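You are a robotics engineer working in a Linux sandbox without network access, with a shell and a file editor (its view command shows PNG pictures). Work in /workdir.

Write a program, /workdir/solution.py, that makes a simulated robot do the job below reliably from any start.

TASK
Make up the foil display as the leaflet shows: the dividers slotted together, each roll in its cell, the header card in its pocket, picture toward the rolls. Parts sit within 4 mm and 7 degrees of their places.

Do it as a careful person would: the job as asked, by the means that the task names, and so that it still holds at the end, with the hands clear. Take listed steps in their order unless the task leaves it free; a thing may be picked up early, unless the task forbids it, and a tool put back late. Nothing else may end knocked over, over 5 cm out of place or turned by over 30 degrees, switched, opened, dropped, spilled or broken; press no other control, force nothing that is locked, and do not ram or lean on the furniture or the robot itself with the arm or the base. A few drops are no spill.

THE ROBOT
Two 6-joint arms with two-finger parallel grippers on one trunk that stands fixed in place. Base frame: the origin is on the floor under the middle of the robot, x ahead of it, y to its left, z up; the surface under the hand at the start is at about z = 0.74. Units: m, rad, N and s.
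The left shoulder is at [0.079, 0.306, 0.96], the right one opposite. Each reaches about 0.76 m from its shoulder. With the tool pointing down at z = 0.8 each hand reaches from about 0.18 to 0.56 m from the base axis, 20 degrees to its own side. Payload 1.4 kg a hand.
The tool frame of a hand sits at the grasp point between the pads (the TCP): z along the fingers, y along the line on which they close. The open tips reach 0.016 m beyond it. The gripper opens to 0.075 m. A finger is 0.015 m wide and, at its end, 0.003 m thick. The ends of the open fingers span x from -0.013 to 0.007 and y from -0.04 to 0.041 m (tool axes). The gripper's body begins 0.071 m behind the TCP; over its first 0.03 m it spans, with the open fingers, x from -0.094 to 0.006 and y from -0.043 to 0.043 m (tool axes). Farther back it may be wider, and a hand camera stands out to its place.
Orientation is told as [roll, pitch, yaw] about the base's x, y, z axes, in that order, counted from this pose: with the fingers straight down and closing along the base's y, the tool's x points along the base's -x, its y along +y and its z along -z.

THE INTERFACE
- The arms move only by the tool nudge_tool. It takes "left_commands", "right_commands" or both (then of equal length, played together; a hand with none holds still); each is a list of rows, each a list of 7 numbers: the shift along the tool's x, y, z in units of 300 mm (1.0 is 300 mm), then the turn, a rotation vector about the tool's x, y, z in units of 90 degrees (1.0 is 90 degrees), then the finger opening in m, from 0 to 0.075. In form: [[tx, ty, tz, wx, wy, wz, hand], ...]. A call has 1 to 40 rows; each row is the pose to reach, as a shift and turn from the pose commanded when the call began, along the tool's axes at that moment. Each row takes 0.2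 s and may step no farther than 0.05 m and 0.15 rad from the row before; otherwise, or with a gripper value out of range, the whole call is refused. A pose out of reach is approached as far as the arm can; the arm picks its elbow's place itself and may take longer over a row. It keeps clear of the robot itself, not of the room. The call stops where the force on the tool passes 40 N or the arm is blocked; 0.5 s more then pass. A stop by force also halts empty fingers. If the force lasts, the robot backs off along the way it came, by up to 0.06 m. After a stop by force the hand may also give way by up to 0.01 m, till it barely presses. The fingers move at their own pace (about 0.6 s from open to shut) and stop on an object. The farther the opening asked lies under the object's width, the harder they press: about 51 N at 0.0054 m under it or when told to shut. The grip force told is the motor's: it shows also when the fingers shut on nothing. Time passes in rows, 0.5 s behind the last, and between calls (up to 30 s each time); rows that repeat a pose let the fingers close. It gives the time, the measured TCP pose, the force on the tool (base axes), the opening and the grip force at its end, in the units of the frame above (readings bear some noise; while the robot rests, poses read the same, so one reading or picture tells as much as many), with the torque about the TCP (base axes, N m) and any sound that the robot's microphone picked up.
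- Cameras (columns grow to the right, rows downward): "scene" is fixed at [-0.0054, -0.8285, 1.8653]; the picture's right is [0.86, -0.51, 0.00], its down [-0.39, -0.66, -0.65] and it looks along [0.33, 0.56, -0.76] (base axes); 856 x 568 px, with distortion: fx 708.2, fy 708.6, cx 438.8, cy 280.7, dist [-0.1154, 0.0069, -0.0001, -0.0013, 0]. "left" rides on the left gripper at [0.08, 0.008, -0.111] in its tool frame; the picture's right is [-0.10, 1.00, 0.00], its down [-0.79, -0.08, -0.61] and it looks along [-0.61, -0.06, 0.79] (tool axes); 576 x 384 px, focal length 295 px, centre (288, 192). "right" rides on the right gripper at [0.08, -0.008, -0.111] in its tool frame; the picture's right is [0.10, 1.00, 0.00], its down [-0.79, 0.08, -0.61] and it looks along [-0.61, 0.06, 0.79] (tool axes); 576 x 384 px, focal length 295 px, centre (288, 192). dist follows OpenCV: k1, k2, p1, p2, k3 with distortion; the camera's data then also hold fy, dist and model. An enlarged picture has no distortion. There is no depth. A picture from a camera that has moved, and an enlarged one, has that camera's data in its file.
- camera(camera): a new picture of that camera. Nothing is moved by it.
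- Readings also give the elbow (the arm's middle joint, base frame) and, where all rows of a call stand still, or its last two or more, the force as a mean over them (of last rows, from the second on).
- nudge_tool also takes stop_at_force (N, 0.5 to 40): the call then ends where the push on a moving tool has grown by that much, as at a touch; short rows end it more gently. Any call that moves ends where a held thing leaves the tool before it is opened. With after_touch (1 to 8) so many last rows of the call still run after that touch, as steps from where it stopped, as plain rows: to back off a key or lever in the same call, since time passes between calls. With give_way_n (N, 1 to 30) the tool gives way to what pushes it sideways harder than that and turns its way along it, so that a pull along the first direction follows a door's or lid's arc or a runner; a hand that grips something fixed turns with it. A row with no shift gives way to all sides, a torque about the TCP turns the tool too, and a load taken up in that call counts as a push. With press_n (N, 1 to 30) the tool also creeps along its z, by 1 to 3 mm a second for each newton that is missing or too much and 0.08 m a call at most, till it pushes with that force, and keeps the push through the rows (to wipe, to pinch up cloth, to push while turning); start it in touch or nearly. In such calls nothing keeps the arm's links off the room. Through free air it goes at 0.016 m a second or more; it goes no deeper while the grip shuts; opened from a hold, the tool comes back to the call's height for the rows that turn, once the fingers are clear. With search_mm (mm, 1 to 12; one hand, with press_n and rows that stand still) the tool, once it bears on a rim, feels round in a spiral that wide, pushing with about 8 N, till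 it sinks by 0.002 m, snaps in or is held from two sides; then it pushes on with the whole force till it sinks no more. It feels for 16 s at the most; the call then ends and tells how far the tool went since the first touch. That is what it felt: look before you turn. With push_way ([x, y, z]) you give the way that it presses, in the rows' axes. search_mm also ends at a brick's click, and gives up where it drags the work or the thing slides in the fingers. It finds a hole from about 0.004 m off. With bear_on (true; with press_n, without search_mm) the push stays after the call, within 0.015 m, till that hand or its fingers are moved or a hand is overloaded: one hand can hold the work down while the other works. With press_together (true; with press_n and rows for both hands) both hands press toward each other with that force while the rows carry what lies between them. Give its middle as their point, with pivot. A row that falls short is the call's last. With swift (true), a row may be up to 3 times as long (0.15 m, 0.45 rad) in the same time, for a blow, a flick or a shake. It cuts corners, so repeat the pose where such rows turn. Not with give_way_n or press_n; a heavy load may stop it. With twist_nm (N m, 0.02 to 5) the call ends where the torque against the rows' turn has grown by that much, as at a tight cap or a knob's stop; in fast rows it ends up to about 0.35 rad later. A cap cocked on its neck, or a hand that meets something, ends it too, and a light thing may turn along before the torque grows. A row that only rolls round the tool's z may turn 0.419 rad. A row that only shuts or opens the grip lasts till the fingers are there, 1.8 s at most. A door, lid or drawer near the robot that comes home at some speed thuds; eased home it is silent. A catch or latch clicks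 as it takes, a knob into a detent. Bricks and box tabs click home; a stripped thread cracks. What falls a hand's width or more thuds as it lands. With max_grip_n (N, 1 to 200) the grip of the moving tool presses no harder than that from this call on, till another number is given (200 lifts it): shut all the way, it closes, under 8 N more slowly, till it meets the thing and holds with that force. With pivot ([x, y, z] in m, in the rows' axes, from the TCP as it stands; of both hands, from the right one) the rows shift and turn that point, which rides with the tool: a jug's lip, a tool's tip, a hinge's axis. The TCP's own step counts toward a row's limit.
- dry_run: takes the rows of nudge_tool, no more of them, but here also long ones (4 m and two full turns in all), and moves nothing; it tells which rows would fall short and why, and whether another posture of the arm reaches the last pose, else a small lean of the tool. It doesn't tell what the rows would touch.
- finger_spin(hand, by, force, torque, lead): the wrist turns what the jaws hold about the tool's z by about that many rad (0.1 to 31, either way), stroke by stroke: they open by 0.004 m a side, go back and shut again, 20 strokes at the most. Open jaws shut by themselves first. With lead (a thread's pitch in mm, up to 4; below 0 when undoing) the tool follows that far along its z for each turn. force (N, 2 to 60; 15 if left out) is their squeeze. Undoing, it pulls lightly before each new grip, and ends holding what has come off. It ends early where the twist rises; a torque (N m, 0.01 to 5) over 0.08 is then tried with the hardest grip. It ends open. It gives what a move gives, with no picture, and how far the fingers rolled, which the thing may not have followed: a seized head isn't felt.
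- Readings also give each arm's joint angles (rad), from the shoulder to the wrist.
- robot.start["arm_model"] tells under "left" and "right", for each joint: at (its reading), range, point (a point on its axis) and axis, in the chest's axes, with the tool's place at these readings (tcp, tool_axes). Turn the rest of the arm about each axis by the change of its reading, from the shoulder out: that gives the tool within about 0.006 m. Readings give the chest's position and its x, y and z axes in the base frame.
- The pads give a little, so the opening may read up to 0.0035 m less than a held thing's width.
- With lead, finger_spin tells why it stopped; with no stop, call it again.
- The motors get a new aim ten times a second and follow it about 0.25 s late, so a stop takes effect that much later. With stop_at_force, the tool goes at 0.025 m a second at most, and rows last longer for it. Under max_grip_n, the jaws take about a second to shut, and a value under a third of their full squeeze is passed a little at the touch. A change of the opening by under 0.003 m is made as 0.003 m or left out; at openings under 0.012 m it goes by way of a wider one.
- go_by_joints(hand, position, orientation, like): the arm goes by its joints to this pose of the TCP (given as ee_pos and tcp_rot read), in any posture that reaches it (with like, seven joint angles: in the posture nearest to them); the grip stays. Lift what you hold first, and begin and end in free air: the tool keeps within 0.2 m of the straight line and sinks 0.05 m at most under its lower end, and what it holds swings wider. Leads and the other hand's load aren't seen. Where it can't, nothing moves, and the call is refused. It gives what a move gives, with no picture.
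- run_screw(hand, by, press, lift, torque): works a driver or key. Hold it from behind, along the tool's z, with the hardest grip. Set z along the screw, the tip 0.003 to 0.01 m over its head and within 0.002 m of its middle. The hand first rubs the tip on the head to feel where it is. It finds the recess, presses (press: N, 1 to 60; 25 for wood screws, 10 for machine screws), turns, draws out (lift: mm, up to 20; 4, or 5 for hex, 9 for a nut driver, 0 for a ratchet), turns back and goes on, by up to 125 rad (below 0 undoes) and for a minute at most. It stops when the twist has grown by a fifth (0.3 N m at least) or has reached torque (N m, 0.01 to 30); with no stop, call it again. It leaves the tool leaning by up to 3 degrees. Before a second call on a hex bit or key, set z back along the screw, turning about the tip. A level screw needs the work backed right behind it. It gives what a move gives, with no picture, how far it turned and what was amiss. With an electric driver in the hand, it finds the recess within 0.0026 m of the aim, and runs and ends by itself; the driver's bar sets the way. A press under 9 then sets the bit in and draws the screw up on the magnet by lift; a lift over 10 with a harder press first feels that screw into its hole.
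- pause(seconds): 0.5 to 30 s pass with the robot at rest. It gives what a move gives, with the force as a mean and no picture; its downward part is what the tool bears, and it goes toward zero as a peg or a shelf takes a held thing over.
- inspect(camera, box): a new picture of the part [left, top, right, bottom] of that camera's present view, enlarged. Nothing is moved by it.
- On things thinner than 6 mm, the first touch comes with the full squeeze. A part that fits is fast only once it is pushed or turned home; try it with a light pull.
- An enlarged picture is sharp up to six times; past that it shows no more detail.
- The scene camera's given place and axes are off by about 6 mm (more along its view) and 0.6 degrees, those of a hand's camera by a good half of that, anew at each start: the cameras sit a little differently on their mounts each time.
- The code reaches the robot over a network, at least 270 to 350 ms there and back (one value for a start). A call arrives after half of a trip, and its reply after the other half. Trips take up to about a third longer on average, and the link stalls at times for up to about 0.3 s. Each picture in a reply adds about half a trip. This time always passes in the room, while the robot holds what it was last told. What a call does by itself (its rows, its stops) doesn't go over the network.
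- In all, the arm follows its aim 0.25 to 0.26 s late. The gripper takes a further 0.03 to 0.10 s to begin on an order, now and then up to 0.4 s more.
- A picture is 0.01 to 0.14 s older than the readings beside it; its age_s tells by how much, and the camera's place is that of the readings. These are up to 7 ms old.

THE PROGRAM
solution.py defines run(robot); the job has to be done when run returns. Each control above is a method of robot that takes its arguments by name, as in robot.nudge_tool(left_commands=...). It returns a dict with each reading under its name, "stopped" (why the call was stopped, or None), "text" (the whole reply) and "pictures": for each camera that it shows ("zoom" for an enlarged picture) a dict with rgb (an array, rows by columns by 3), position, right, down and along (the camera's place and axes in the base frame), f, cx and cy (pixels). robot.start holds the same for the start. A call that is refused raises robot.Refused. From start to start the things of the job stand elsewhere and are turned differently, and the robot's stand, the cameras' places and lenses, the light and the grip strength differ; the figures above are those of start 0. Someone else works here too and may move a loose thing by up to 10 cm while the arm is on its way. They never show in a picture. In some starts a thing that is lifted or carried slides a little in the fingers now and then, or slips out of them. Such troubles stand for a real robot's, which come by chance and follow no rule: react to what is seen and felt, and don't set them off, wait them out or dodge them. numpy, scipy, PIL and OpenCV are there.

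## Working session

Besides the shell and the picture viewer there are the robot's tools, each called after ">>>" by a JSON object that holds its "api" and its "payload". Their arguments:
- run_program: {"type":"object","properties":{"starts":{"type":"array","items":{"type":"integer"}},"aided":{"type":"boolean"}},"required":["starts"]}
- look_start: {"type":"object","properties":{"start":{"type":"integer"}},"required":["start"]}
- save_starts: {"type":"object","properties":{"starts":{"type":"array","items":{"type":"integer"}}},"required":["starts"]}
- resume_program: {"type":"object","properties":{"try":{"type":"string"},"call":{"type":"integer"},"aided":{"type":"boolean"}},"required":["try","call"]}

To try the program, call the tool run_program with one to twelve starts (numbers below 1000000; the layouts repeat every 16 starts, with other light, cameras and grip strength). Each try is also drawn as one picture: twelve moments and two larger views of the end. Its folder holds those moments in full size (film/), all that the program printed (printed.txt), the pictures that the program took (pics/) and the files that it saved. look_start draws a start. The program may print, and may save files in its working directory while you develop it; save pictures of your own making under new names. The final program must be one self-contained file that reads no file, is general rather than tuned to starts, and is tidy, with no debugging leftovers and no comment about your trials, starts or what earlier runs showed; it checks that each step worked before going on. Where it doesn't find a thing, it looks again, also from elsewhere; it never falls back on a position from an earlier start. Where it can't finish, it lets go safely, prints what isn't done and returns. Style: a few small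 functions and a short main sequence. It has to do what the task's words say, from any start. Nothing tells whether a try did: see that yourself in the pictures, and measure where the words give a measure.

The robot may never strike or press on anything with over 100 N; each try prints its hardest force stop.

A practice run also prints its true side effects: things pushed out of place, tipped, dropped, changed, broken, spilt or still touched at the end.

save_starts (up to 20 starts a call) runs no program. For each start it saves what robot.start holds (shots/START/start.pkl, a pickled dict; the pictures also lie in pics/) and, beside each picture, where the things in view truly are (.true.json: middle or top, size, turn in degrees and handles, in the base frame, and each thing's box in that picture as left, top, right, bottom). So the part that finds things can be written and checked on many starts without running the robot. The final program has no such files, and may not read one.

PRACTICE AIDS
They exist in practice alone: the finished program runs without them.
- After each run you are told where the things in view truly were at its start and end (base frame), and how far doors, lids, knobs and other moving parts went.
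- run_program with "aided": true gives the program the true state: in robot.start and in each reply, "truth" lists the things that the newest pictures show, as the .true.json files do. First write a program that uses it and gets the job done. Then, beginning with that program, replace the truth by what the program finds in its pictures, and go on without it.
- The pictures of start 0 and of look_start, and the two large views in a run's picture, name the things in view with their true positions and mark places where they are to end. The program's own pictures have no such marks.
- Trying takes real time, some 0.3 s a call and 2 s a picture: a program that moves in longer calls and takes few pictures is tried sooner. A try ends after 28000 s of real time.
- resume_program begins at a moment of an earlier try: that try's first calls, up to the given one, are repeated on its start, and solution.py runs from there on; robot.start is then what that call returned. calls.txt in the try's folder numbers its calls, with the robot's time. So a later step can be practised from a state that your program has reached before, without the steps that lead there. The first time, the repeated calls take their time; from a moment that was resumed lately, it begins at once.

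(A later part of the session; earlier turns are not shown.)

```bash
cd /workdir && cat src/a_geometry.py src/b_vision.py
```

```text
"""Makes up the foil display: dividers, rolls, header card.

The hand cameras find each thing by fitting a block model of it to the edges in
the picture. One hand carries a part while the other looks on, and the part is
steered into its seat as both cameras see it against the box.
Lengths are in mm, angles in degrees, and poses are 4 x 4 matrices.
"""
import contextlib
import heapq
import itertools

import cv2
import numpy as np
from numpy.linalg import inv, norm
from scipy.optimize import least_squares
from scipy.spatial.distance import cdist
from scipy.spatial.transform import Rotation

TABLE = 740.0


class Trouble(Exception):
    """A step that could not be done."""


# ---------------------------------------------------------------- geometry

def rigid(axes, place):
    matrix = np.eye(4)
    matrix[:3, :3], matrix[:3, 3] = axes, place
    return matrix


def pose(x=0, y=0, z=0, yaw=0, pitch=0, roll=0):
    turn = Rotation.from_euler("xyz", [roll, pitch, yaw], degrees=True)
    return rigid(turn.as_matrix(), [x, y, z])


def from_step(step):
    """The pose for a shift and a rotation vector."""
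    return rigid(Rotation.from_rotvec(step[3:], degrees=True).as_matrix(), step[:3])


def step_between(a, b):
    """The shift and rotation vector from a to b, along a's axes."""
    change = inv(a) @ b
    return np.r_[change[:3, 3], Rotation.from_matrix(change[:3, :3]).as_rotvec(degrees=True)]


def between(a, b, share):
    return a @ from_step(share * step_between(a, b))


def apply(matrix, points):
    return np.asarray(points) @ matrix[:3, :3].T + matrix[:3, 3]


def bearing(vector):
    return np.degrees(np.arctan2(vector[1], vector[0]))


def levelled(where):
    """The pose set flat on the table."""
    return pose(*where[:2, 3], TABLE, bearing(where[:, 0]))


def corners(x0, x1, y0, y1, z0, z1):
    return np.array(list(itertools.product((x0, x1), (y0, y1), (z0, z1))), float)


DOWN = pose(pitch=180)


def hand_pose(x, y, z, yaw=0, tilt=0):
    """A tool pose with the fingers down, tilted so that they point toward yaw."""
    return pose(x, y, z, yaw, -tilt) @ DOWN


# ---------------------------------------------------------------- shapes

# The colour of each paint on top faces and on upright faces. The rolls come in the leaflet's order.
PAINTS = {
    "table": ((85, 115, 90), (85, 115, 90)),
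    "maroon": ((115, 55, 58), (57, 33, 25)),
    "cream": ((165, 165, 140), (96, 99, 80)),
    "wood": ((135, 124, 79), (66, 60, 33)),
    "ring": ((130, 108, 66), (130, 108, 66)),
    "hole": ((35, 25, 12), (35, 25, 12)),
    "gold": ((121, 107, 37), (80, 80, 22)),
    "silver": ((163, 166, 156), (108, 110, 102)),
    "orange": ((116, 66, 22), (80, 48, 8)),
    "red": ((142, 30, 24), (75, 18, 14)),
    "pink": ((132, 91, 94), (90, 64, 65)),
    "purple": ((71, 44, 90), (42, 25, 55)),
    "blue": ((29, 67, 135), (12, 45, 80)),
    "green": ((25, 105, 40), (12, 65, 22)),
    "black": ((26, 27, 22), (10, 14, 10)),
}


def features(rgb):
    """Log colour, and a fourth channel that tells the green mat from warm things."""
    log = np.log(np.asarray(rgb, np.float32) + 8)
    return np.concatenate([log, 3 * np.clip(log[..., 1:2] - log[..., :1], 0, 0.17)], -1)


LOOKS = features(list(PAINTS.values()))
COLOURS = list(PAINTS)[-9:]


class Body:
    """A rigid thing of painted blocks (paint, x0, x1, y0, y1, z0, z1), or of upright cylinders."""

    def __init__(self, name, blocks, is_round=False):
        self.name, self.is_round = name, is_round
        self.paint = np.array([list(PAINTS).index(block[0]) for block in blocks])
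        spans = np.sort(np.reshape([block[1:] for block in blocks], (-1, 3, 2)).astype(float))
        self.low, self.high = spans[..., 0], spans[..., 1]
        self.corners = corners(*np.c_[self.low.min(0), self.high.max(0)].ravel())
        self.middle = self.corners.mean(0)
        self.points, self.tangents = self.rims() if is_round else self.block_edges()
        self.holder, self.place = None, None

    @property
    def pose(self):
        """Its pose in the base frame; place counts from the body or arm that holds it."""
        return self.place if self.holder is None else self.holder.pose @ self.place

    def put(self, where, holder=None):
        self.holder = holder
        self.place = where if holder is None else inv(holder.pose) @ where

    def block_edges(self):
        points, tangents = [], []
        for low, high in zip(self.low, self.high):
            for axis, ends in itertools.product(range(3), itertools.product((0.0, 1.0), repeat=2)):
                count = round((high - low)[axis] / 4)
                for share in (np.arange(count) + 0.5) / max(count, 1):
                    points.append(low + np.insert(ends, axis, share) * (high - low))
                    tangents.append(np.eye(3)[axis])
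        return np.array(points), np.array(tangents)

    def rims(self):
        points = []
        for (radius, _, top), bottom in zip(self.high, self.low[:, 2]):
            angles = np.linspace(0, 2 * np.pi, round(2.5 * radius), endpoint=False)
            points += [(radius * np.cos(angle), radius * np.sin(angle), z) for angle in angles for z in (bottom, top)]
        return np.array(points), np.cross([0, 0, 1], points) / norm(np.array(points)[:, :2], axis=1, keepdims=True)

    def edges(self, eye):
        """Points on its edges, with a cylinder's outline as seen from eye, and their directions."""
        if not self.is_round:
            return self.points, self.tangents
        radius, _, height = self.high[0]
        half = np.arccos(min(1, radius / norm(eye[:2])))
        outline = [(radius * np.cos(angle), radius * np.sin(angle), z)
                   for angle in np.arctan2(eye[1], eye[0]) + np.array([-half, half])
                   for z in np.arange(2, height, 3)]
        upward = np.tile([0, 0, 1], (len(outline), 1))
        return np.vstack([self.points, outline]), np.vstack([self.tangents, upward])

    def cast(self, eye, rays):
        """For rays in its own frame: how far each goes, the paint hit and whether on a side."""
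        rays = np.where(np.abs(rays) < 1e-9, 1e-9, rays)[:, None]
        first, second = (self.low - eye) / rays, (self.high - eye) / rays
        enter, leave = np.minimum(first, second), np.maximum(first, second)
        if self.is_round:
            square = (rays[..., :2] ** 2).sum(2)
            nearest = -(rays[..., :2] @ eye[:2]) / square
            inside = nearest ** 2 - (eye[:2] @ eye[:2] - self.high[:, 0] ** 2) / square
            half = np.sign(inside) * np.sqrt(np.abs(inside))
            enter[..., :2], leave[..., :2] = (nearest - half)[..., None], (nearest + half)[..., None]
        depth = enter.max(2)
        depth[(depth >= leave.min(2)) | (depth < 0)] = np.inf
        ray, block = np.arange(len(depth)), depth.argmin(1)
        return depth[ray, block], self.paint[block], enter[ray, block].argmax(1) != 2

    def distance(self, points):
        """How far the nearest of these points (base frame) is from it."""
        local = apply(inv(self.pose), points)[:, None]
        outside = np.maximum(self.low - local, local - self.high)
        if self.is_round:
            outside[..., 0], outside[..., 1] = norm(local[..., :2], axis=2) - self.high[:, 0], -np.inf
        return (norm(np.maximum(outside, 0), axis=2) + np.minimum(outside.max(2), 0)).min()


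MIDDLE, PITCH, FLOOR = -4.4, 42.6, 4.2


def make_box():
    """x runs from its front to the pocket, y to its left."""
    blocks = [("maroon", -71, -67.2, -66.5, 66.5, 0, 36), ("maroon", 58.5, 62.4, -62.7, 62.7, 0, 36),
              ("maroon", 67.3, 71.1, -62.7, 62.7, 0, 43.5), ("cream", -67.2, 58.5, -62.7, 62.7, 0, FLOOR)]
    for side in (-1, 1):
        blocks.append(("maroon", -67.2, 71, side * 62.7, side * 66.5, 0, 36))
        for x, way in itertools.product((MIDDLE - PITCH / 2, MIDDLE + PITCH / 2), (-1, 1)):
            blocks.append(("cream", x + 2 * way, x + 5 * way, side * 58.7, side * 62.7, FLOOR, 34))
    return Body("box", blocks)


def make_rest():
    """x runs from the first divider to the header card."""
    walls = [-110] + [x + way for x in range(-90, 91, 45) for way in (-2, 2)] + [110]
    lands = [("wood", x0, x1, -50, 50, 6, 18) for x0, x1 in zip(walls[::2], walls[1::2])]
    return Body("rest", lands + [("wood", -110, 110, -50, 50, 0, 6)])


def make_divider(name, slots_up):
    solid, slotted = ((0, 20), (20, 40)) if slots_up else ((20, 40), (0, 20))
    teeth = [("cream", x0, x1, -1.5, 1.5, *slotted) for x0, x1 in ((-62, -23), (-19.6, 19.6), (23, 62))]
    return Body(name, teeth + [("cream", -62, 62, -1.5, 1.5, *solid)])


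def make_card():
    """Its picture faces -y."""
    return Body("header card", [("maroon", -61.5, 61.5, -1.5, -1.2, 0, 150),
                                ("cream", -61.5, 61.5, -1.2, 1.5, 0, 150)])


def make_roll(colour):
    tubes = ((colour, 18.4, 1.2), (colour, 17.2, 0.04), ("ring", 9.5, 0.02), ("hole", 7.2, 0))
    return Body(colour + " roll", [(paint, -r, r, -r, r, inset, 64 - inset) for paint, r, inset in tubes], True)


# ---------------------------------------------------------------- seeing

class View:
    """A picture with its camera's pose; free marks the pixels that no hand covers."""

    def __init__(self, picture, camera, hulls):
        self.camera, self.focal = camera, picture["f"]
        self.centre = np.array([picture["cx"], picture["cy"]]) - 0.5
        self.rgb = cv2.GaussianBlur(picture["rgb"].astype(np.float32), (0, 0), 0.7)
        self.features = features(self.rgb)
        self.free = np.ones(self.rgb.shape[:2], np.float32)
        for hull in hulls:
            seen = apply(inv(camera), hull)
            if seen[:, 2].min() > 10:
                cv2.fillConvexPoly(self.free, cv2.convexHull(np.int32(self.pixels(seen))), 0)

    def pixels(self, seen):
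        return self.focal * seen[..., :2] / np.maximum(seen[..., 2:], 1) + self.centre

    def rays(self, pixels):
        flat = (pixels - self.centre) / self.focal
        return np.concatenate([flat, np.ones_like(flat[..., :1])], -1)


def sample(image, pixels):
    return cv2.remap(image, pixels.astype(np.float32), None, cv2.INTER_LINEAR)


def render(camera, rays, scene):
    """Depth, paint and side along rays of a camera, for a scene of (body, pose) on the table."""
    nearest = [np.full(len(rays), np.inf), np.zeros(len(rays), int), np.zeros(len(rays), int)]
    for body, where in scene:
        local = inv(where) @ camera
        hit = body.cast(local[:3, 3], rays @ local[:3, :3].T)
        closer = hit[0] < nearest[0]
        nearest = [np.where(closer, new, old) for new, old in zip(hit, nearest)]
    return nearest


def edge_weights(contrast, by_hue):
    """The mix of the features that should rise across edges of that contrast."""
    on_mat = np.abs(contrast[:, 3:]) > 0.4
    grey = contrast[:, :3].mean(1, keepdims=True)
    hue = contrast[:, :3] - grey
    is_vivid = norm(hue, axis=1, keepdims=True) > 0.25
    colour = hue + 0.4 * grey * ~(is_vivid & (by_hue | on_mat))
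    colour *= (is_vivid | ~on_mat) / norm(colour, axis=1, keepdims=True)
    return np.c_[colour, np.sign(contrast[:, 3:]) * on_mat]


def visible_edges(view, group, where, others):
    """The edge points of a group of bodies that the view should show.

    Gives the points, their pixels, their normals, the weights by which to find them, and
    which of them part two paints and so are sure to show in any light.
    """
    local = inv(view.camera) @ where
    points, tangents = [], []
    for body, place in group:
        own_points, own_tangents = body.edges(inv(local @ place)[:3, 3])
        points.append(apply(place, own_points))
        tangents.append(own_tangents @ place[:3, :3].T)
    points, tangents = np.vstack(points), np.vstack(tangents)
    scene = [(body, where @ place) for body, place in group] + others
    seen = apply(local, points)
    pixels = view.pixels(seen)
    along = view.pixels(apply(local, points + tangents)) - pixels
    keep = sample(view.free, pixels[None])[0] > 0.99
    keep &= norm(along, axis=1) * seen[:, 2] > 0.25 * view.focal
    keep[keep] = render(view.camera, seen[keep], scene)[0] > 0.998
    points, pixels, along = points[keep], pixels[keep], along[keep]
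    normals = along[:, ::-1] * [1, -1] / norm(along, axis=1, keepdims=True)
    before, after = (tuple(render(view.camera, view.rays(pixels + way * normals), scene)[1:]) for way in (-1.2, 1.2))
    contrast = LOOKS[after] - LOOKS[before]
    keep = norm(contrast, axis=1) > 0.22
    mirrors = [(paint == list(PAINTS).index("silver")) & (side == 1) for paint, side in (before, after)]
    sure = (before[0] != after[0]) & ~mirrors[0] & ~mirrors[1]
    return points[keep], pixels[keep], normals[keep], edge_weights(contrast[keep], group[0][0].is_round), sure[keep]


def match_edges(view, pixels, normals, weights, reach):
    """How far along its normal each edge is found, and whether it is found at all."""
    steps = np.arange(-reach - 2, reach + 2.1, 0.5)
    line = pixels[:, None] + steps[:, None] * normals[:, None]
    profile = (sample(view.features, line) * weights[:, None]).sum(2)
    profile[sample(view.free, line) < 0.99] = np.nan
    rise = profile[:, 4:] - profile[:, :-4]
    peaks = np.where((rise[:, 1:-1] >= rise[:, :-2]) & (rise[:, 1:-1] > rise[:, 2:]), rise[:, 1:-1], 0)
    best = (np.minimum(peaks, 0.35) * np.exp(-0.8 * (steps[3:-3] / reach) ** 2)).argmax(1)
    offsets, near = steps[3:-3][best], np.arange(-2.5, 2.6, 0.5)
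    for _ in range(2):
        rgb = sample(view.rgb, pixels[:, None] + (offsets[:, None] + near)[..., None] * normals[:, None])
        jump = rgb[:, -2] - rgb[:, 1]
        slope = np.maximum((np.diff(rgb, axis=1) * jump[:, None]).sum(2), 0) ** 2 + 1e-9
        offsets = offsets + (slope * (near[1:] - 0.25)).sum(1) / slope.sum(1)
    return offsets, peaks[np.arange(len(best)), best] > 0.06


def fit_edges(views, group, start, guess, doubt, others, reaches):
    """Moves a group from start till its edges lie on the pictures'; gives the pose and the share that do.

    doubt is how far the pose may be from guess, along and about each of its axes.
    """
    where, prior, share = start, np.diag(1.0 / np.square(doubt)), 0
    for reach in reaches:
        found, counts, expected = [], [], 0
        for view in views:
            points, pixels, normals, weights, sure = visible_edges(view, group, where, others)
            if len(points):
                offsets, ok = match_edges(view, pixels, normals, weights, reach)
                found.append((view, points[ok], pixels[ok] + (offsets[:, None] * normals)[ok], normals[ok]))
                worth = np.where(sure, 1, 0.15)
                counts.append(worth[ok])
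                expected += worth.sum()
        if expected < 15:
            return where, 0
        for scale in np.maximum(0.6, reach * 0.5 * 0.7 ** np.arange(6)):
            slopes, misses, leeway = [], [], []
            for view, points, targets, normals in found:
                local = inv(view.camera) @ where
                seen = apply(local, points)
                slope = np.c_[normals, -(normals * seen[:, :2]).sum(1) / seen[:, 2]]
                slope = slope * view.focal / seen[:, 2:] @ local[:3, :3]
                slopes.append(np.c_[slope, np.radians(np.cross(points, slope))])
                misses.append(((targets - view.pixels(seen)) * normals).sum(1))
                leeway.append(np.maximum(1.2, 0.7 * view.focal / seen[:, 2]))
            slopes, misses = np.vstack(slopes), np.concatenate(misses)
            weighted = slopes.T * 0.2 / (max(1, scale) * (1 + (misses / scale) ** 2)) ** 2
            pull = weighted @ misses + prior @ step_between(where, guess)
            where = where @ from_step(np.linalg.solve(weighted @ slopes + prior, pull))
        share = (np.abs(misses) < np.concatenate(leeway)) @ np.concatenate(counts) / expected
    return where, share


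def fit(views, group, guess, doubt, others=(), enough=0.75, tries=8):
    """The best of several edge fits, begun around the guess and around the best so far."""
    random, best, best_share = np.random.default_rng(0), guess, 0
    for attempt in range(tries):
        start = (best if attempt % 2 else guess) @ from_step(random.normal(0, doubt) * 0.5 * (attempt > 0))
        where, share = fit_edges(views, group, start, guess, doubt, list(others), (20, 12, 7, 4, 3))
        if share > best_share:
            best, best_share = where, share
        if best_share > enough:
            break
    return best, best_share
```

```bash
cd /workdir && cat src/c_search.py src/d_arm.py
```

```text
def plan_view(view, area, height, grain):
    """The picture laid out on a level plane: the plane's points, their features and what is in sight."""
    xs, ys = np.arange(*area[:2], grain), np.arange(*area[2:], grain)
    points = np.stack(np.meshgrid(xs, ys, [height], indexing="ij"), -1)[:, :, 0]
    pixels = view.pixels(apply(inv(view.camera), points))
    return points, sample(view.features, pixels)[..., :3], sample(view.free, pixels) > 0.99


def balance(view):
    """What the light and the camera add to the log colours, judged by the mat."""
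    log = view.features[::4, ::4, :3][view.free[::4, ::4] > 0]
    mat = log[(np.abs(log[:, 1] - log[:, 0] - 0.25) < 0.22) & (np.abs(log[:, 2] - log[:, 1] + 0.2) < 0.25)]
    return np.median(mat, axis=0) - LOOKS[0, 0, :3] if len(mat) else np.zeros(3)


def unlikeness(log, looks):
    """How far log colours are from a paint's; brightness counts for little."""
    gap = log - looks[..., :3]
    grey = gap.mean(-1, keepdims=True)
    return norm(gap - 0.85 * grey, axis=-1)


def search(view, group, area, headings):
    """The pose within area (x0, x1, y0, y1) at which the group's colours best match the picture."""
    points, log, in_sight = plan_view(view, np.add(area, [-150, 150, -150, 150]), TABLE + 20, 4)
    wanted = np.union1d(range(4), [body.paint[0] for body, _ in group])
    gaps = unlikeness(log[:, :, None, None] - balance(view), LOOKS[wanted]).min(3)
    votes = np.where(gaps.min(2) < 0.35, wanted[gaps.argmin(2)], -1)
    maps = {paint: np.float32(np.where(in_sight, votes == paint, 0.3)) for paint in wanted}
    patch = points[:75, :75] - points[37, 37] * [1, 1, 0]

    def best_at(heading, x, y):
        scene = [(body, pose(x, y, TABLE, heading) @ at) for body, at in group]
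        rays = apply(inv(view.camera), patch + [x, y, 0]).reshape(-1, 3)
        paints = render(view.camera, rays, scene)[1].reshape(75, 75)
        around = cv2.dilate(np.uint8(paints > 0), np.ones((9, 9))) > 0
        masks = {paint: np.float32(around & (paints == paint)) for paint in np.intersect1d(paints[around], wanted)}
        scores = [cv2.matchTemplate(maps[paint], mask / mask.sum(), cv2.TM_CCORR) for paint, mask in masks.items()]
        score = np.average(scores, 0, [np.sqrt(mask.sum()) for mask in masks.values()])
        row, column = np.unravel_index(score.argmax(), score.shape)
        return score.max(), heading, *points[row + 37, column + 37, :2]

    score, heading, x, y = max(best_at(heading, np.mean(area[:2]), np.mean(area[2:])) for heading in headings)
    for step in (8, 3):
        score, heading, x, y = max(best_at(heading + turn, x, y) for turn in (-step, 0, step))
    return pose(x, y, TABLE, heading), score


def spot_rolls(view, area):
    """For each colour, how well the likeliest roll top within area matches, and that roll's pose."""
    points, log, in_sight = plan_view(view, area, TABLE + 64, 2)
    log, radius = log - balance(view), 2 * np.hypot(*np.mgrid[-9:10, -9:10])

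    def around(image, inner, outer):
        ring = np.float32((radius >= inner) & (radius <= outer))
        return cv2.filter2D(np.float32(image), -1, ring / ring.sum())

    face, grey = around(log, 12.5, 16), np.log(np.exp(log).mean(2) + 20)
    rough = np.sqrt(np.abs(around(grey ** 2, 12.5, 16) - around(grey, 12.5, 16) ** 2))
    core = np.minimum(around(log[..., 0], 7.5, 9.5) - around(log[..., 0], 0, 5), 0.9)
    gaps = unlikeness(face[:, :, None], LOOKS[-9:, 0])
    scores = (core - 3 * rough)[..., None] - gaps
    scores *= (gaps == gaps.min(2, keepdims=True)) & (around(in_sight, 0, 18) > 0.99)[..., None]
    scores, points = scores.reshape(-1, 9), points.reshape(-1, 3)
    return [(scores[best, colour], pose(*points[best, :2], TABLE)) for colour, best in enumerate(scores.argmax(0))]


def stray_colour(view, part, scene):
    """For each pixel, how much more it looks like the part than like what is known to be there."""
    pixels = np.stack(np.meshgrid(np.arange(1.5, 576, 4), np.arange(1.5, 384, 4)), -1)
    known = np.array([render(view.camera, rays, scene)[1] for rays in view.rays(pixels)])
    gaps = unlikeness(sample(view.features, pixels)[:, :, None, None, :3] - balance(view), LOOKS).min(3)
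    rival = gaps[..., 0]
    for paint in np.unique(known):
        near = cv2.dilate(np.uint8(known == paint), np.ones((5, 5))) > 0
        rival = np.where(near, np.minimum(rival, gaps[..., paint]), rival)
    own = gaps[..., part.paint[:1] if part.is_round else part.paint].min(2)
    lead = np.clip((np.minimum(rival, 0.6) - own) / 0.12, -1.0 * (known == 0), 1)
    return cv2.resize(np.float32(lead), (576, 384)) * view.free


def stray_spots(view, colour):
    """The places on the table, best first, where a patch of stray colour shows."""
    rays = view.rays(np.stack(np.meshgrid(np.arange(576), np.arange(384)), -1)) @ view.camera[:3, :3].T
    spots = view.camera[:3, 3] + rays * (TABLE + 25 - view.camera[2, 3]) / np.minimum(rays[..., 2:], -0.1)
    on_table = (np.abs(spots[..., :2] - [490, -40]) < [260, 480]).all(2)
    patch = np.maximum(colour, 0)
    score = (cv2.blur(patch, (21, 21)) - 1.2 * cv2.blur(patch, (121, 121))) * on_table
    for _ in range(2):
        best = spots.reshape(-1, 3)[score.argmax()]
        if score.max() > 0.25:
            yield best
        score = score * (norm(spots - best, axis=2) > 80)


def covered(view, colour, points):
    """For each cloud of points, about how much stray colour its outline takes in, less the other colour."""
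    pixels = view.pixels(apply(inv(view.camera), points))
    spread = pixels - pixels.mean(1, keepdims=True)
    return sample(colour, pixels).mean(1) * np.linalg.det(spread.transpose(0, 2, 1) @ spread) ** 0.35


def stray_poses(views, colours, part, spot):
    """Poses near the spot at which the part's bulk fills the stray colour in all of the views."""
    random = np.random.default_rng(0)
    bulk = random.uniform(part.corners[0], part.corners[-1], (200, 3)) - part.middle
    bulk = bulk[norm(bulk[:, :2], axis=1) < part.high[0, 0]] if part.is_round else bulk
    places, turns = spot + random.normal(0, 22, (4000, 3)), Rotation.random(4000, random_state=0)
    for spread in 12 * 0.75 ** np.arange(9):
        points = bulk @ turns.as_matrix().transpose(0, 2, 1) + places[:, None]
        score = sum(covered(view, colour, points) for view, colour in zip(views, colours))
        sunk = np.maximum(TABLE - 2 - points[..., 2].min(1), 0)
        best = np.argsort(0.05 * sunk * np.abs(score) - score)[:60]
        poses = [rigid(turns[index].as_matrix(), places[index]) @ pose(*-part.middle) for index in best[::15]]
        places = places[best.repeat(25)] + random.normal(0, spread, (1500, 3))
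        turns = Rotation.from_rotvec(random.normal(0, 2 * spread, (1500, 3)), degrees=True) * turns[best.repeat(25)]
    return poses

# ---------------------------------------------------------------- arms

UPPER_ARM, FOREARM, ELBOW_BEND = 264.0, np.hypot(245, 60), bearing([245, 60])
JOINT_RANGE = np.degrees([[-2.583, -1.536, 0.241, -1.536, 0.035, -2.059],
                          [3.019, 2.059, 3.054, 1.536, 3.107, 2.059]])
BACKLASH = 0.15
TRAVEL = TABLE + 200
FINGERTIPS = np.array([[4.5, -39, 15.5], [4.5, 39, 15.5]])


def elbow_at(side, joints):
    swing, shoulder, elbow = joints[:3]
    return pose(60, 300 * side, 960, yaw=-side * swing) @ pose(20, pitch=shoulder) @ pose(z=UPPER_ARM, pitch=elbow - 90)


def tool_at(side, joints):
    pitch, lean, roll = joints[3:]
    return (elbow_at(side, joints) @ pose(245, 0, 60, pitch=pitch - 90) @ pose(0, 0, -74, roll=side * (lean - 90))
            @ pose(yaw=side * roll) @ hand_pose(-44, 0, -166.3))


def joints_for(side, tool):
    """The joint angles for a tool pose, and the span from shoulder to wrist that it takes."""
    wrist = apply(tool, [-44, 0, -166.3]) - [60, 300 * side, 960]
    turned = pose(yaw=-bearing(wrist)) @ tool
    lean, pitch = np.degrees(np.arcsin(turned[1, 2])), bearing([-turned[2, 2], turned[0, 2]])
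    roll = bearing((inv(pose(pitch=-pitch, roll=lean)) @ turned @ DOWN)[:, 0])
    out = norm(wrist[:2]) - 20 - 74 * np.sin(np.radians(pitch))
    up = wrist[2] + 74 * np.cos(np.radians(pitch))
    span = np.hypot(out, up)
    bend = np.arccos(min(1, (span ** 2 - UPPER_ARM ** 2 - FOREARM ** 2) / (2 * UPPER_ARM * FOREARM)))
    shoulder = bearing([up, out]) - bearing([UPPER_ARM + FOREARM * np.cos(bend), FOREARM * np.sin(bend)])
    elbow = np.degrees(bend) + ELBOW_BEND
    joints = [-side * bearing(wrist), shoulder, elbow, 180 - pitch - shoulder - elbow, 90 + side * lean, side * roll]
    return np.array(joints), span


def body_room(side, tool):
    """How far the camera, the wrist and the fingers keep from the robot's own platform, pole and shoulder."""
    points = apply(tool, [[80, 0, -111], [-44, 0, -166], [0, -35, 0], [0, 35, 0]])
    platform = norm(np.maximum(points[:, ::2] - [160, 830], 0), axis=1) - 50
    pole = norm(points[:, :2] - [-75, 0], axis=1) - [125, 170, 150, 150]
    shoulder = norm(points[:, :2] - [60, 300 * side], axis=1) - [95, 95, 125, 125]
    return np.min([platform, pole, shoulder])


def hand_hulls(opening):
    """Convex pieces of the hand in the tool frame: fingers, body, wrist and camera."""
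    hulls = [corners(-96, 8, -45, 45, -103, -69), corners(-78, -10, -34, 34, -200, -100),
             corners(-150, -10, -36, 36, -200, -132), corners(66, 94, -22, 22, -127, -97)]
    for side in (-1, 1):
        slices = [corners(back, 9, side * (opening / 2 - 1.5), side * (opening / 2 + thick), z, z)
                  for back, thick, z in ((-10, 4.5, 17), (-42, 15, -20), (-96, 34, -52), (-96, 34, -71))]
        hulls += [np.vstack(pair) for pair in zip(slices, slices[1:])]
    return hulls


def hand_points(opening):
    return np.vstack([np.linspace(a, b, 7) for hull in hand_hulls(opening) for a, b in itertools.combinations(hull, 2)])


def camera_pose(picture):
    axes = np.c_[picture["right"], picture["down"], picture["along"]]
    return rigid(Rotation.from_matrix(axes).as_matrix(), 1000 * np.array(picture["position"]))


class Arm:
    """One arm. Its pose is the true one as far as the errors of its joint readings are known."""

    def __init__(self, robot, name):
        self.robot, self.name, self.side = robot, name, 1 if name == "left" else -1
        self.partner, self.slack, self.joints, self.opening = None, 0.0, None, 75.0
        self.set_offsets(np.zeros(6))
        self.read(robot.start)
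        self.command = self.reading
        picture = robot.start["pictures"][name]
        self.mount = inv(self.reading) @ camera_pose(picture)
        self.focal, self.centre = picture["f"], np.array([picture["cx"], picture["cy"]])

    def set_offsets(self, offsets):
        """Takes the joints' errors as known; they turn the tool, but hardly shift it, in front of the shoulder."""
        front = joints_for(self.side, hand_pose(340, 300 * self.side, 970))[0]
        shift = (tool_at(self.side, front) - tool_at(self.side, front + offsets))[:3, 3]
        self.offsets, self.stand = offsets, pose(*shift + [-4.5, 3 * self.side, 0])

    def read(self, reply):
        turn = Rotation.from_euler("xyz", reply[self.name + "_tcp_rot"]).as_matrix()
        self.reading = rigid(turn, 1000 * np.array(reply[self.name + "_ee_pos"])) @ DOWN
        self.width, self.posture = 1000 * reply[self.name + "_opening"], reply[self.name + "_joint angles"]
        self.upthrust, joints = reply[self.name + "_ft_force"][2], joints_for(self.side, self.reading)[0]
        if self.joints is not None:
            self.slack = np.clip(self.slack + self.joints[0] - joints[0], -BACKLASH, BACKLASH)
        self.joints = joints

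    @property
    def angles(self):
        return self.joints + self.slack * np.eye(6)[0]

    def pose_at(self, angles):
        return self.stand @ tool_at(self.side, angles + self.offsets)

    def angles_for(self, goal):
        joints, span = joints_for(self.side, inv(self.stand) @ goal)
        return joints - self.offsets, span

    @property
    def pose(self):
        return self.pose_at(self.angles)

    @property
    def aim(self):
        """Where the tool was last told to be."""
        return self.pose_at(joints_for(self.side, self.command)[0])

    def reaches(self, goal, span=503):
        """Whether the goal takes less than that span; a shorter one also asks for more to spare elsewhere."""
        (angles, needed), spare = self.angles_for(goal), (515 - span) / 4
        in_range = all(angles > JOINT_RANGE[0] + spare) and all(angles < JOINT_RANGE[1] - spare)
        return needed < span and in_range and body_room(self.side, goal) > 2 * spare

    def azimuth(self, point):
        return bearing(np.subtract(point[:2], [60, 300 * self.side]))

    def command_for(self, goal):
        return tool_at(self.side, self.angles_for(goal)[0])

    def rows(self, goals):
        steps = [step_between(self.command, self.command_for(goal)) / np.repeat([300, 90], 3) for goal in goals]
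        return {self.name + "_commands": [step.tolist() + [self.opening / 1000] for step in steps]}

    def path(self, stops, pace):
        """Tool poses, one a row, along straight lines through the stops at pace mm a row."""
        goals = [self.aim]
        for stop in stops:
            start, step = goals[-1], step_between(goals[-1], stop)
            count = int(max(norm(step[:3]) / pace, norm(step[3:]) / min(pace / 2, 6)) + 0.999)
            goals += [between(start, stop, (row + 1) / count) for row in range(count)]
        return goals[1:] or goals

    def hindrance(self, stops):
        """The robot's report on a way through the stops that would fall short, else nothing."""
        goals = self.path(stops, 30)
        text = self.robot.dry_run(**self.rows(goals[::-1 - len(goals) // 41][::-1]))["text"]
        return text if "fall short" in text else ""

    def settle(self):
        """Makes the place where the tool has come to rest its commanded pose."""
        self.command = self.reading
        angles = Rotation.from_matrix((self.reading @ DOWN)[:3, :3]).as_euler("xyz")
        with contextlib.suppress(self.robot.Refused):
            self.read(self.robot.go_by_joints(hand=self.name, position=(self.reading[:3, 3] / 1000).tolist(),
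                                              orientation=angles.tolist(), like=list(self.posture)))

    def follow(self, goals, **options):
        """Runs through tool poses, one a row; gives the robot's report if it did not get through."""
        for first in range(0, len(goals), 40):
            reply = self.robot.nudge_tool(**self.rows(goals[first:first + 40]), **options)
            self.read(reply)
            if reply["stopped"] or "out of reach" in reply["text"]:
                self.settle()
                if "left the tool" in reply["text"]:
                    raise Trouble(f"something slipped from the {self.name} hand")
                return reply["text"]
            self.command = self.command_for(goals[:first + 40][-1])
        return ""

    def move(self, *stops, pace=30, **options):
        """Goes through the stops and comes to rest."""
        goals = self.path(stops, pace)
        return self.follow(goals + goals[-1:] * (4 if pace > 10 else 1), **options)

    def lifted(self, tool, height):
        """The tool pose raised to that height, or as near to it as the arm reaches."""
        poses = (pose(z=lift) @ tool for lift in np.arange(height - tool[2, 3], 0, -5))
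        return next((raised for raised in poses if self.reaches(raised, 508)), tool)

    def way_to(self, goal, height, inland):
        """Stops that rise to height, cross and come down on the goal. An empty hand that is in the way draws back."""
        up, over = self.lifted(self.aim, height), self.lifted(goal, height)
        halfway = self.pose_at((self.angles + self.angles_for(over)[0]) / 2)
        starts = [[up], [up, halfway], [up, pose(70) @ up], [pose(70, 0, 40) @ self.aim]]
        if up[0, 3] < inland:
            starts.insert(0, [up, pose(inland - up[0, 3]) @ up])
        for _ in range(5):
            reports = []
            for start in starts:
                reports.append(self.hindrance(start + [over, goal]))
                if not reports[-1]:
                    return start + [over, goal]
            if not (self.partner.opening and any("other arm" in report for report in reports)):
                break
            self.partner.move(pose(0, -60 * self.side, 25) @ self.partner.aim)
        for start, report in zip(starts, reports):
            if "would meet" not in report:
                return start + [over, goal]
        raise Trouble(f"the {self.name} hand has no free way")

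    def travel(self, goal, height=TRAVEL, inland=0):
        """Goes to the goal at that height, after first moving out to x = inland."""
        report = self.move(*self.way_to(goal, height, inland))
        if report and ("stopped in" in report or norm(step_between(self.pose, goal)) > 16):
            raise Trouble(f"the {self.name} hand is held up")

    def park(self):
        home = hand_pose(270, 320 * self.side, TRAVEL + 50, tilt=15)
        if norm(step_between(self.pose, home)) > 20:
            self.travel(home)

    def shift(self, *stops, pace=4, **options):
        """Goes slowly through the stops, allowing for how far the tool now trails its aim."""
        lag = step_between(self.pose, self.aim)
        lag = from_step(lag * 18 / max(18, norm(lag[:3])))
        self.move(*[stop @ lag for stop in stops], pace=pace, **options)

    def grip(self, opening, **options):
        self.opening = float(opening)
        self.follow([self.aim] * 2, **options)

    def holds(self, thing):
        least, most = (30, 67) if thing.is_round else (0.6, 6)
        return self.opening == 0 and least < self.width < most

    def hulls(self, tool=None, opening=None):
        tool = self.pose if tool is None else tool
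        return [apply(tool, hull) for hull in hand_hulls(self.width if opening is None else opening)]

    def outline(self, tool):
        """Points on the open hand and round the forearm, with the tool at that pose."""
        sleeve = [(x, 40 * np.cos(angle), 60 + 40 * np.sin(angle)) for x in range(60, 290, 20) for angle in range(6)]
        elbow = elbow_at(self.side, self.angles_for(tool)[0])
        return np.vstack([apply(tool, hand_points(75)[::3]), apply(elbow, sleeve)])

    def vantage(self, target, distance, yaw, tilt, lowest=TRAVEL):
        """A tool pose whose camera sees the target clear of the fingers, from that far or as reach allows."""
        inward = self.azimuth(target) - yaw
        turns = [share * inward for share in (0, 0.12, 0.25, 0.5, 1)] + [inward + side for side in (-30, 30, -50, 50)]
        for turn, more in itertools.product(turns, sorted(range(-12, 44, 4), key=abs)):
            tool = hand_pose(0, 0, 0, yaw + turn, tilt + more)
            lens, sight = tool[:3, :3] @ self.mount[:3, 3], tool[:3, :3] @ [-0.33, 0, 0.94]
            tool[:3, 3] = target - lens - sight * max(distance, (target[2] - lens[2] - lowest) / sight[2])
            if self.reaches(tool):
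                return tool
        raise Trouble(f"the {self.name} camera cannot get to see the place")
```

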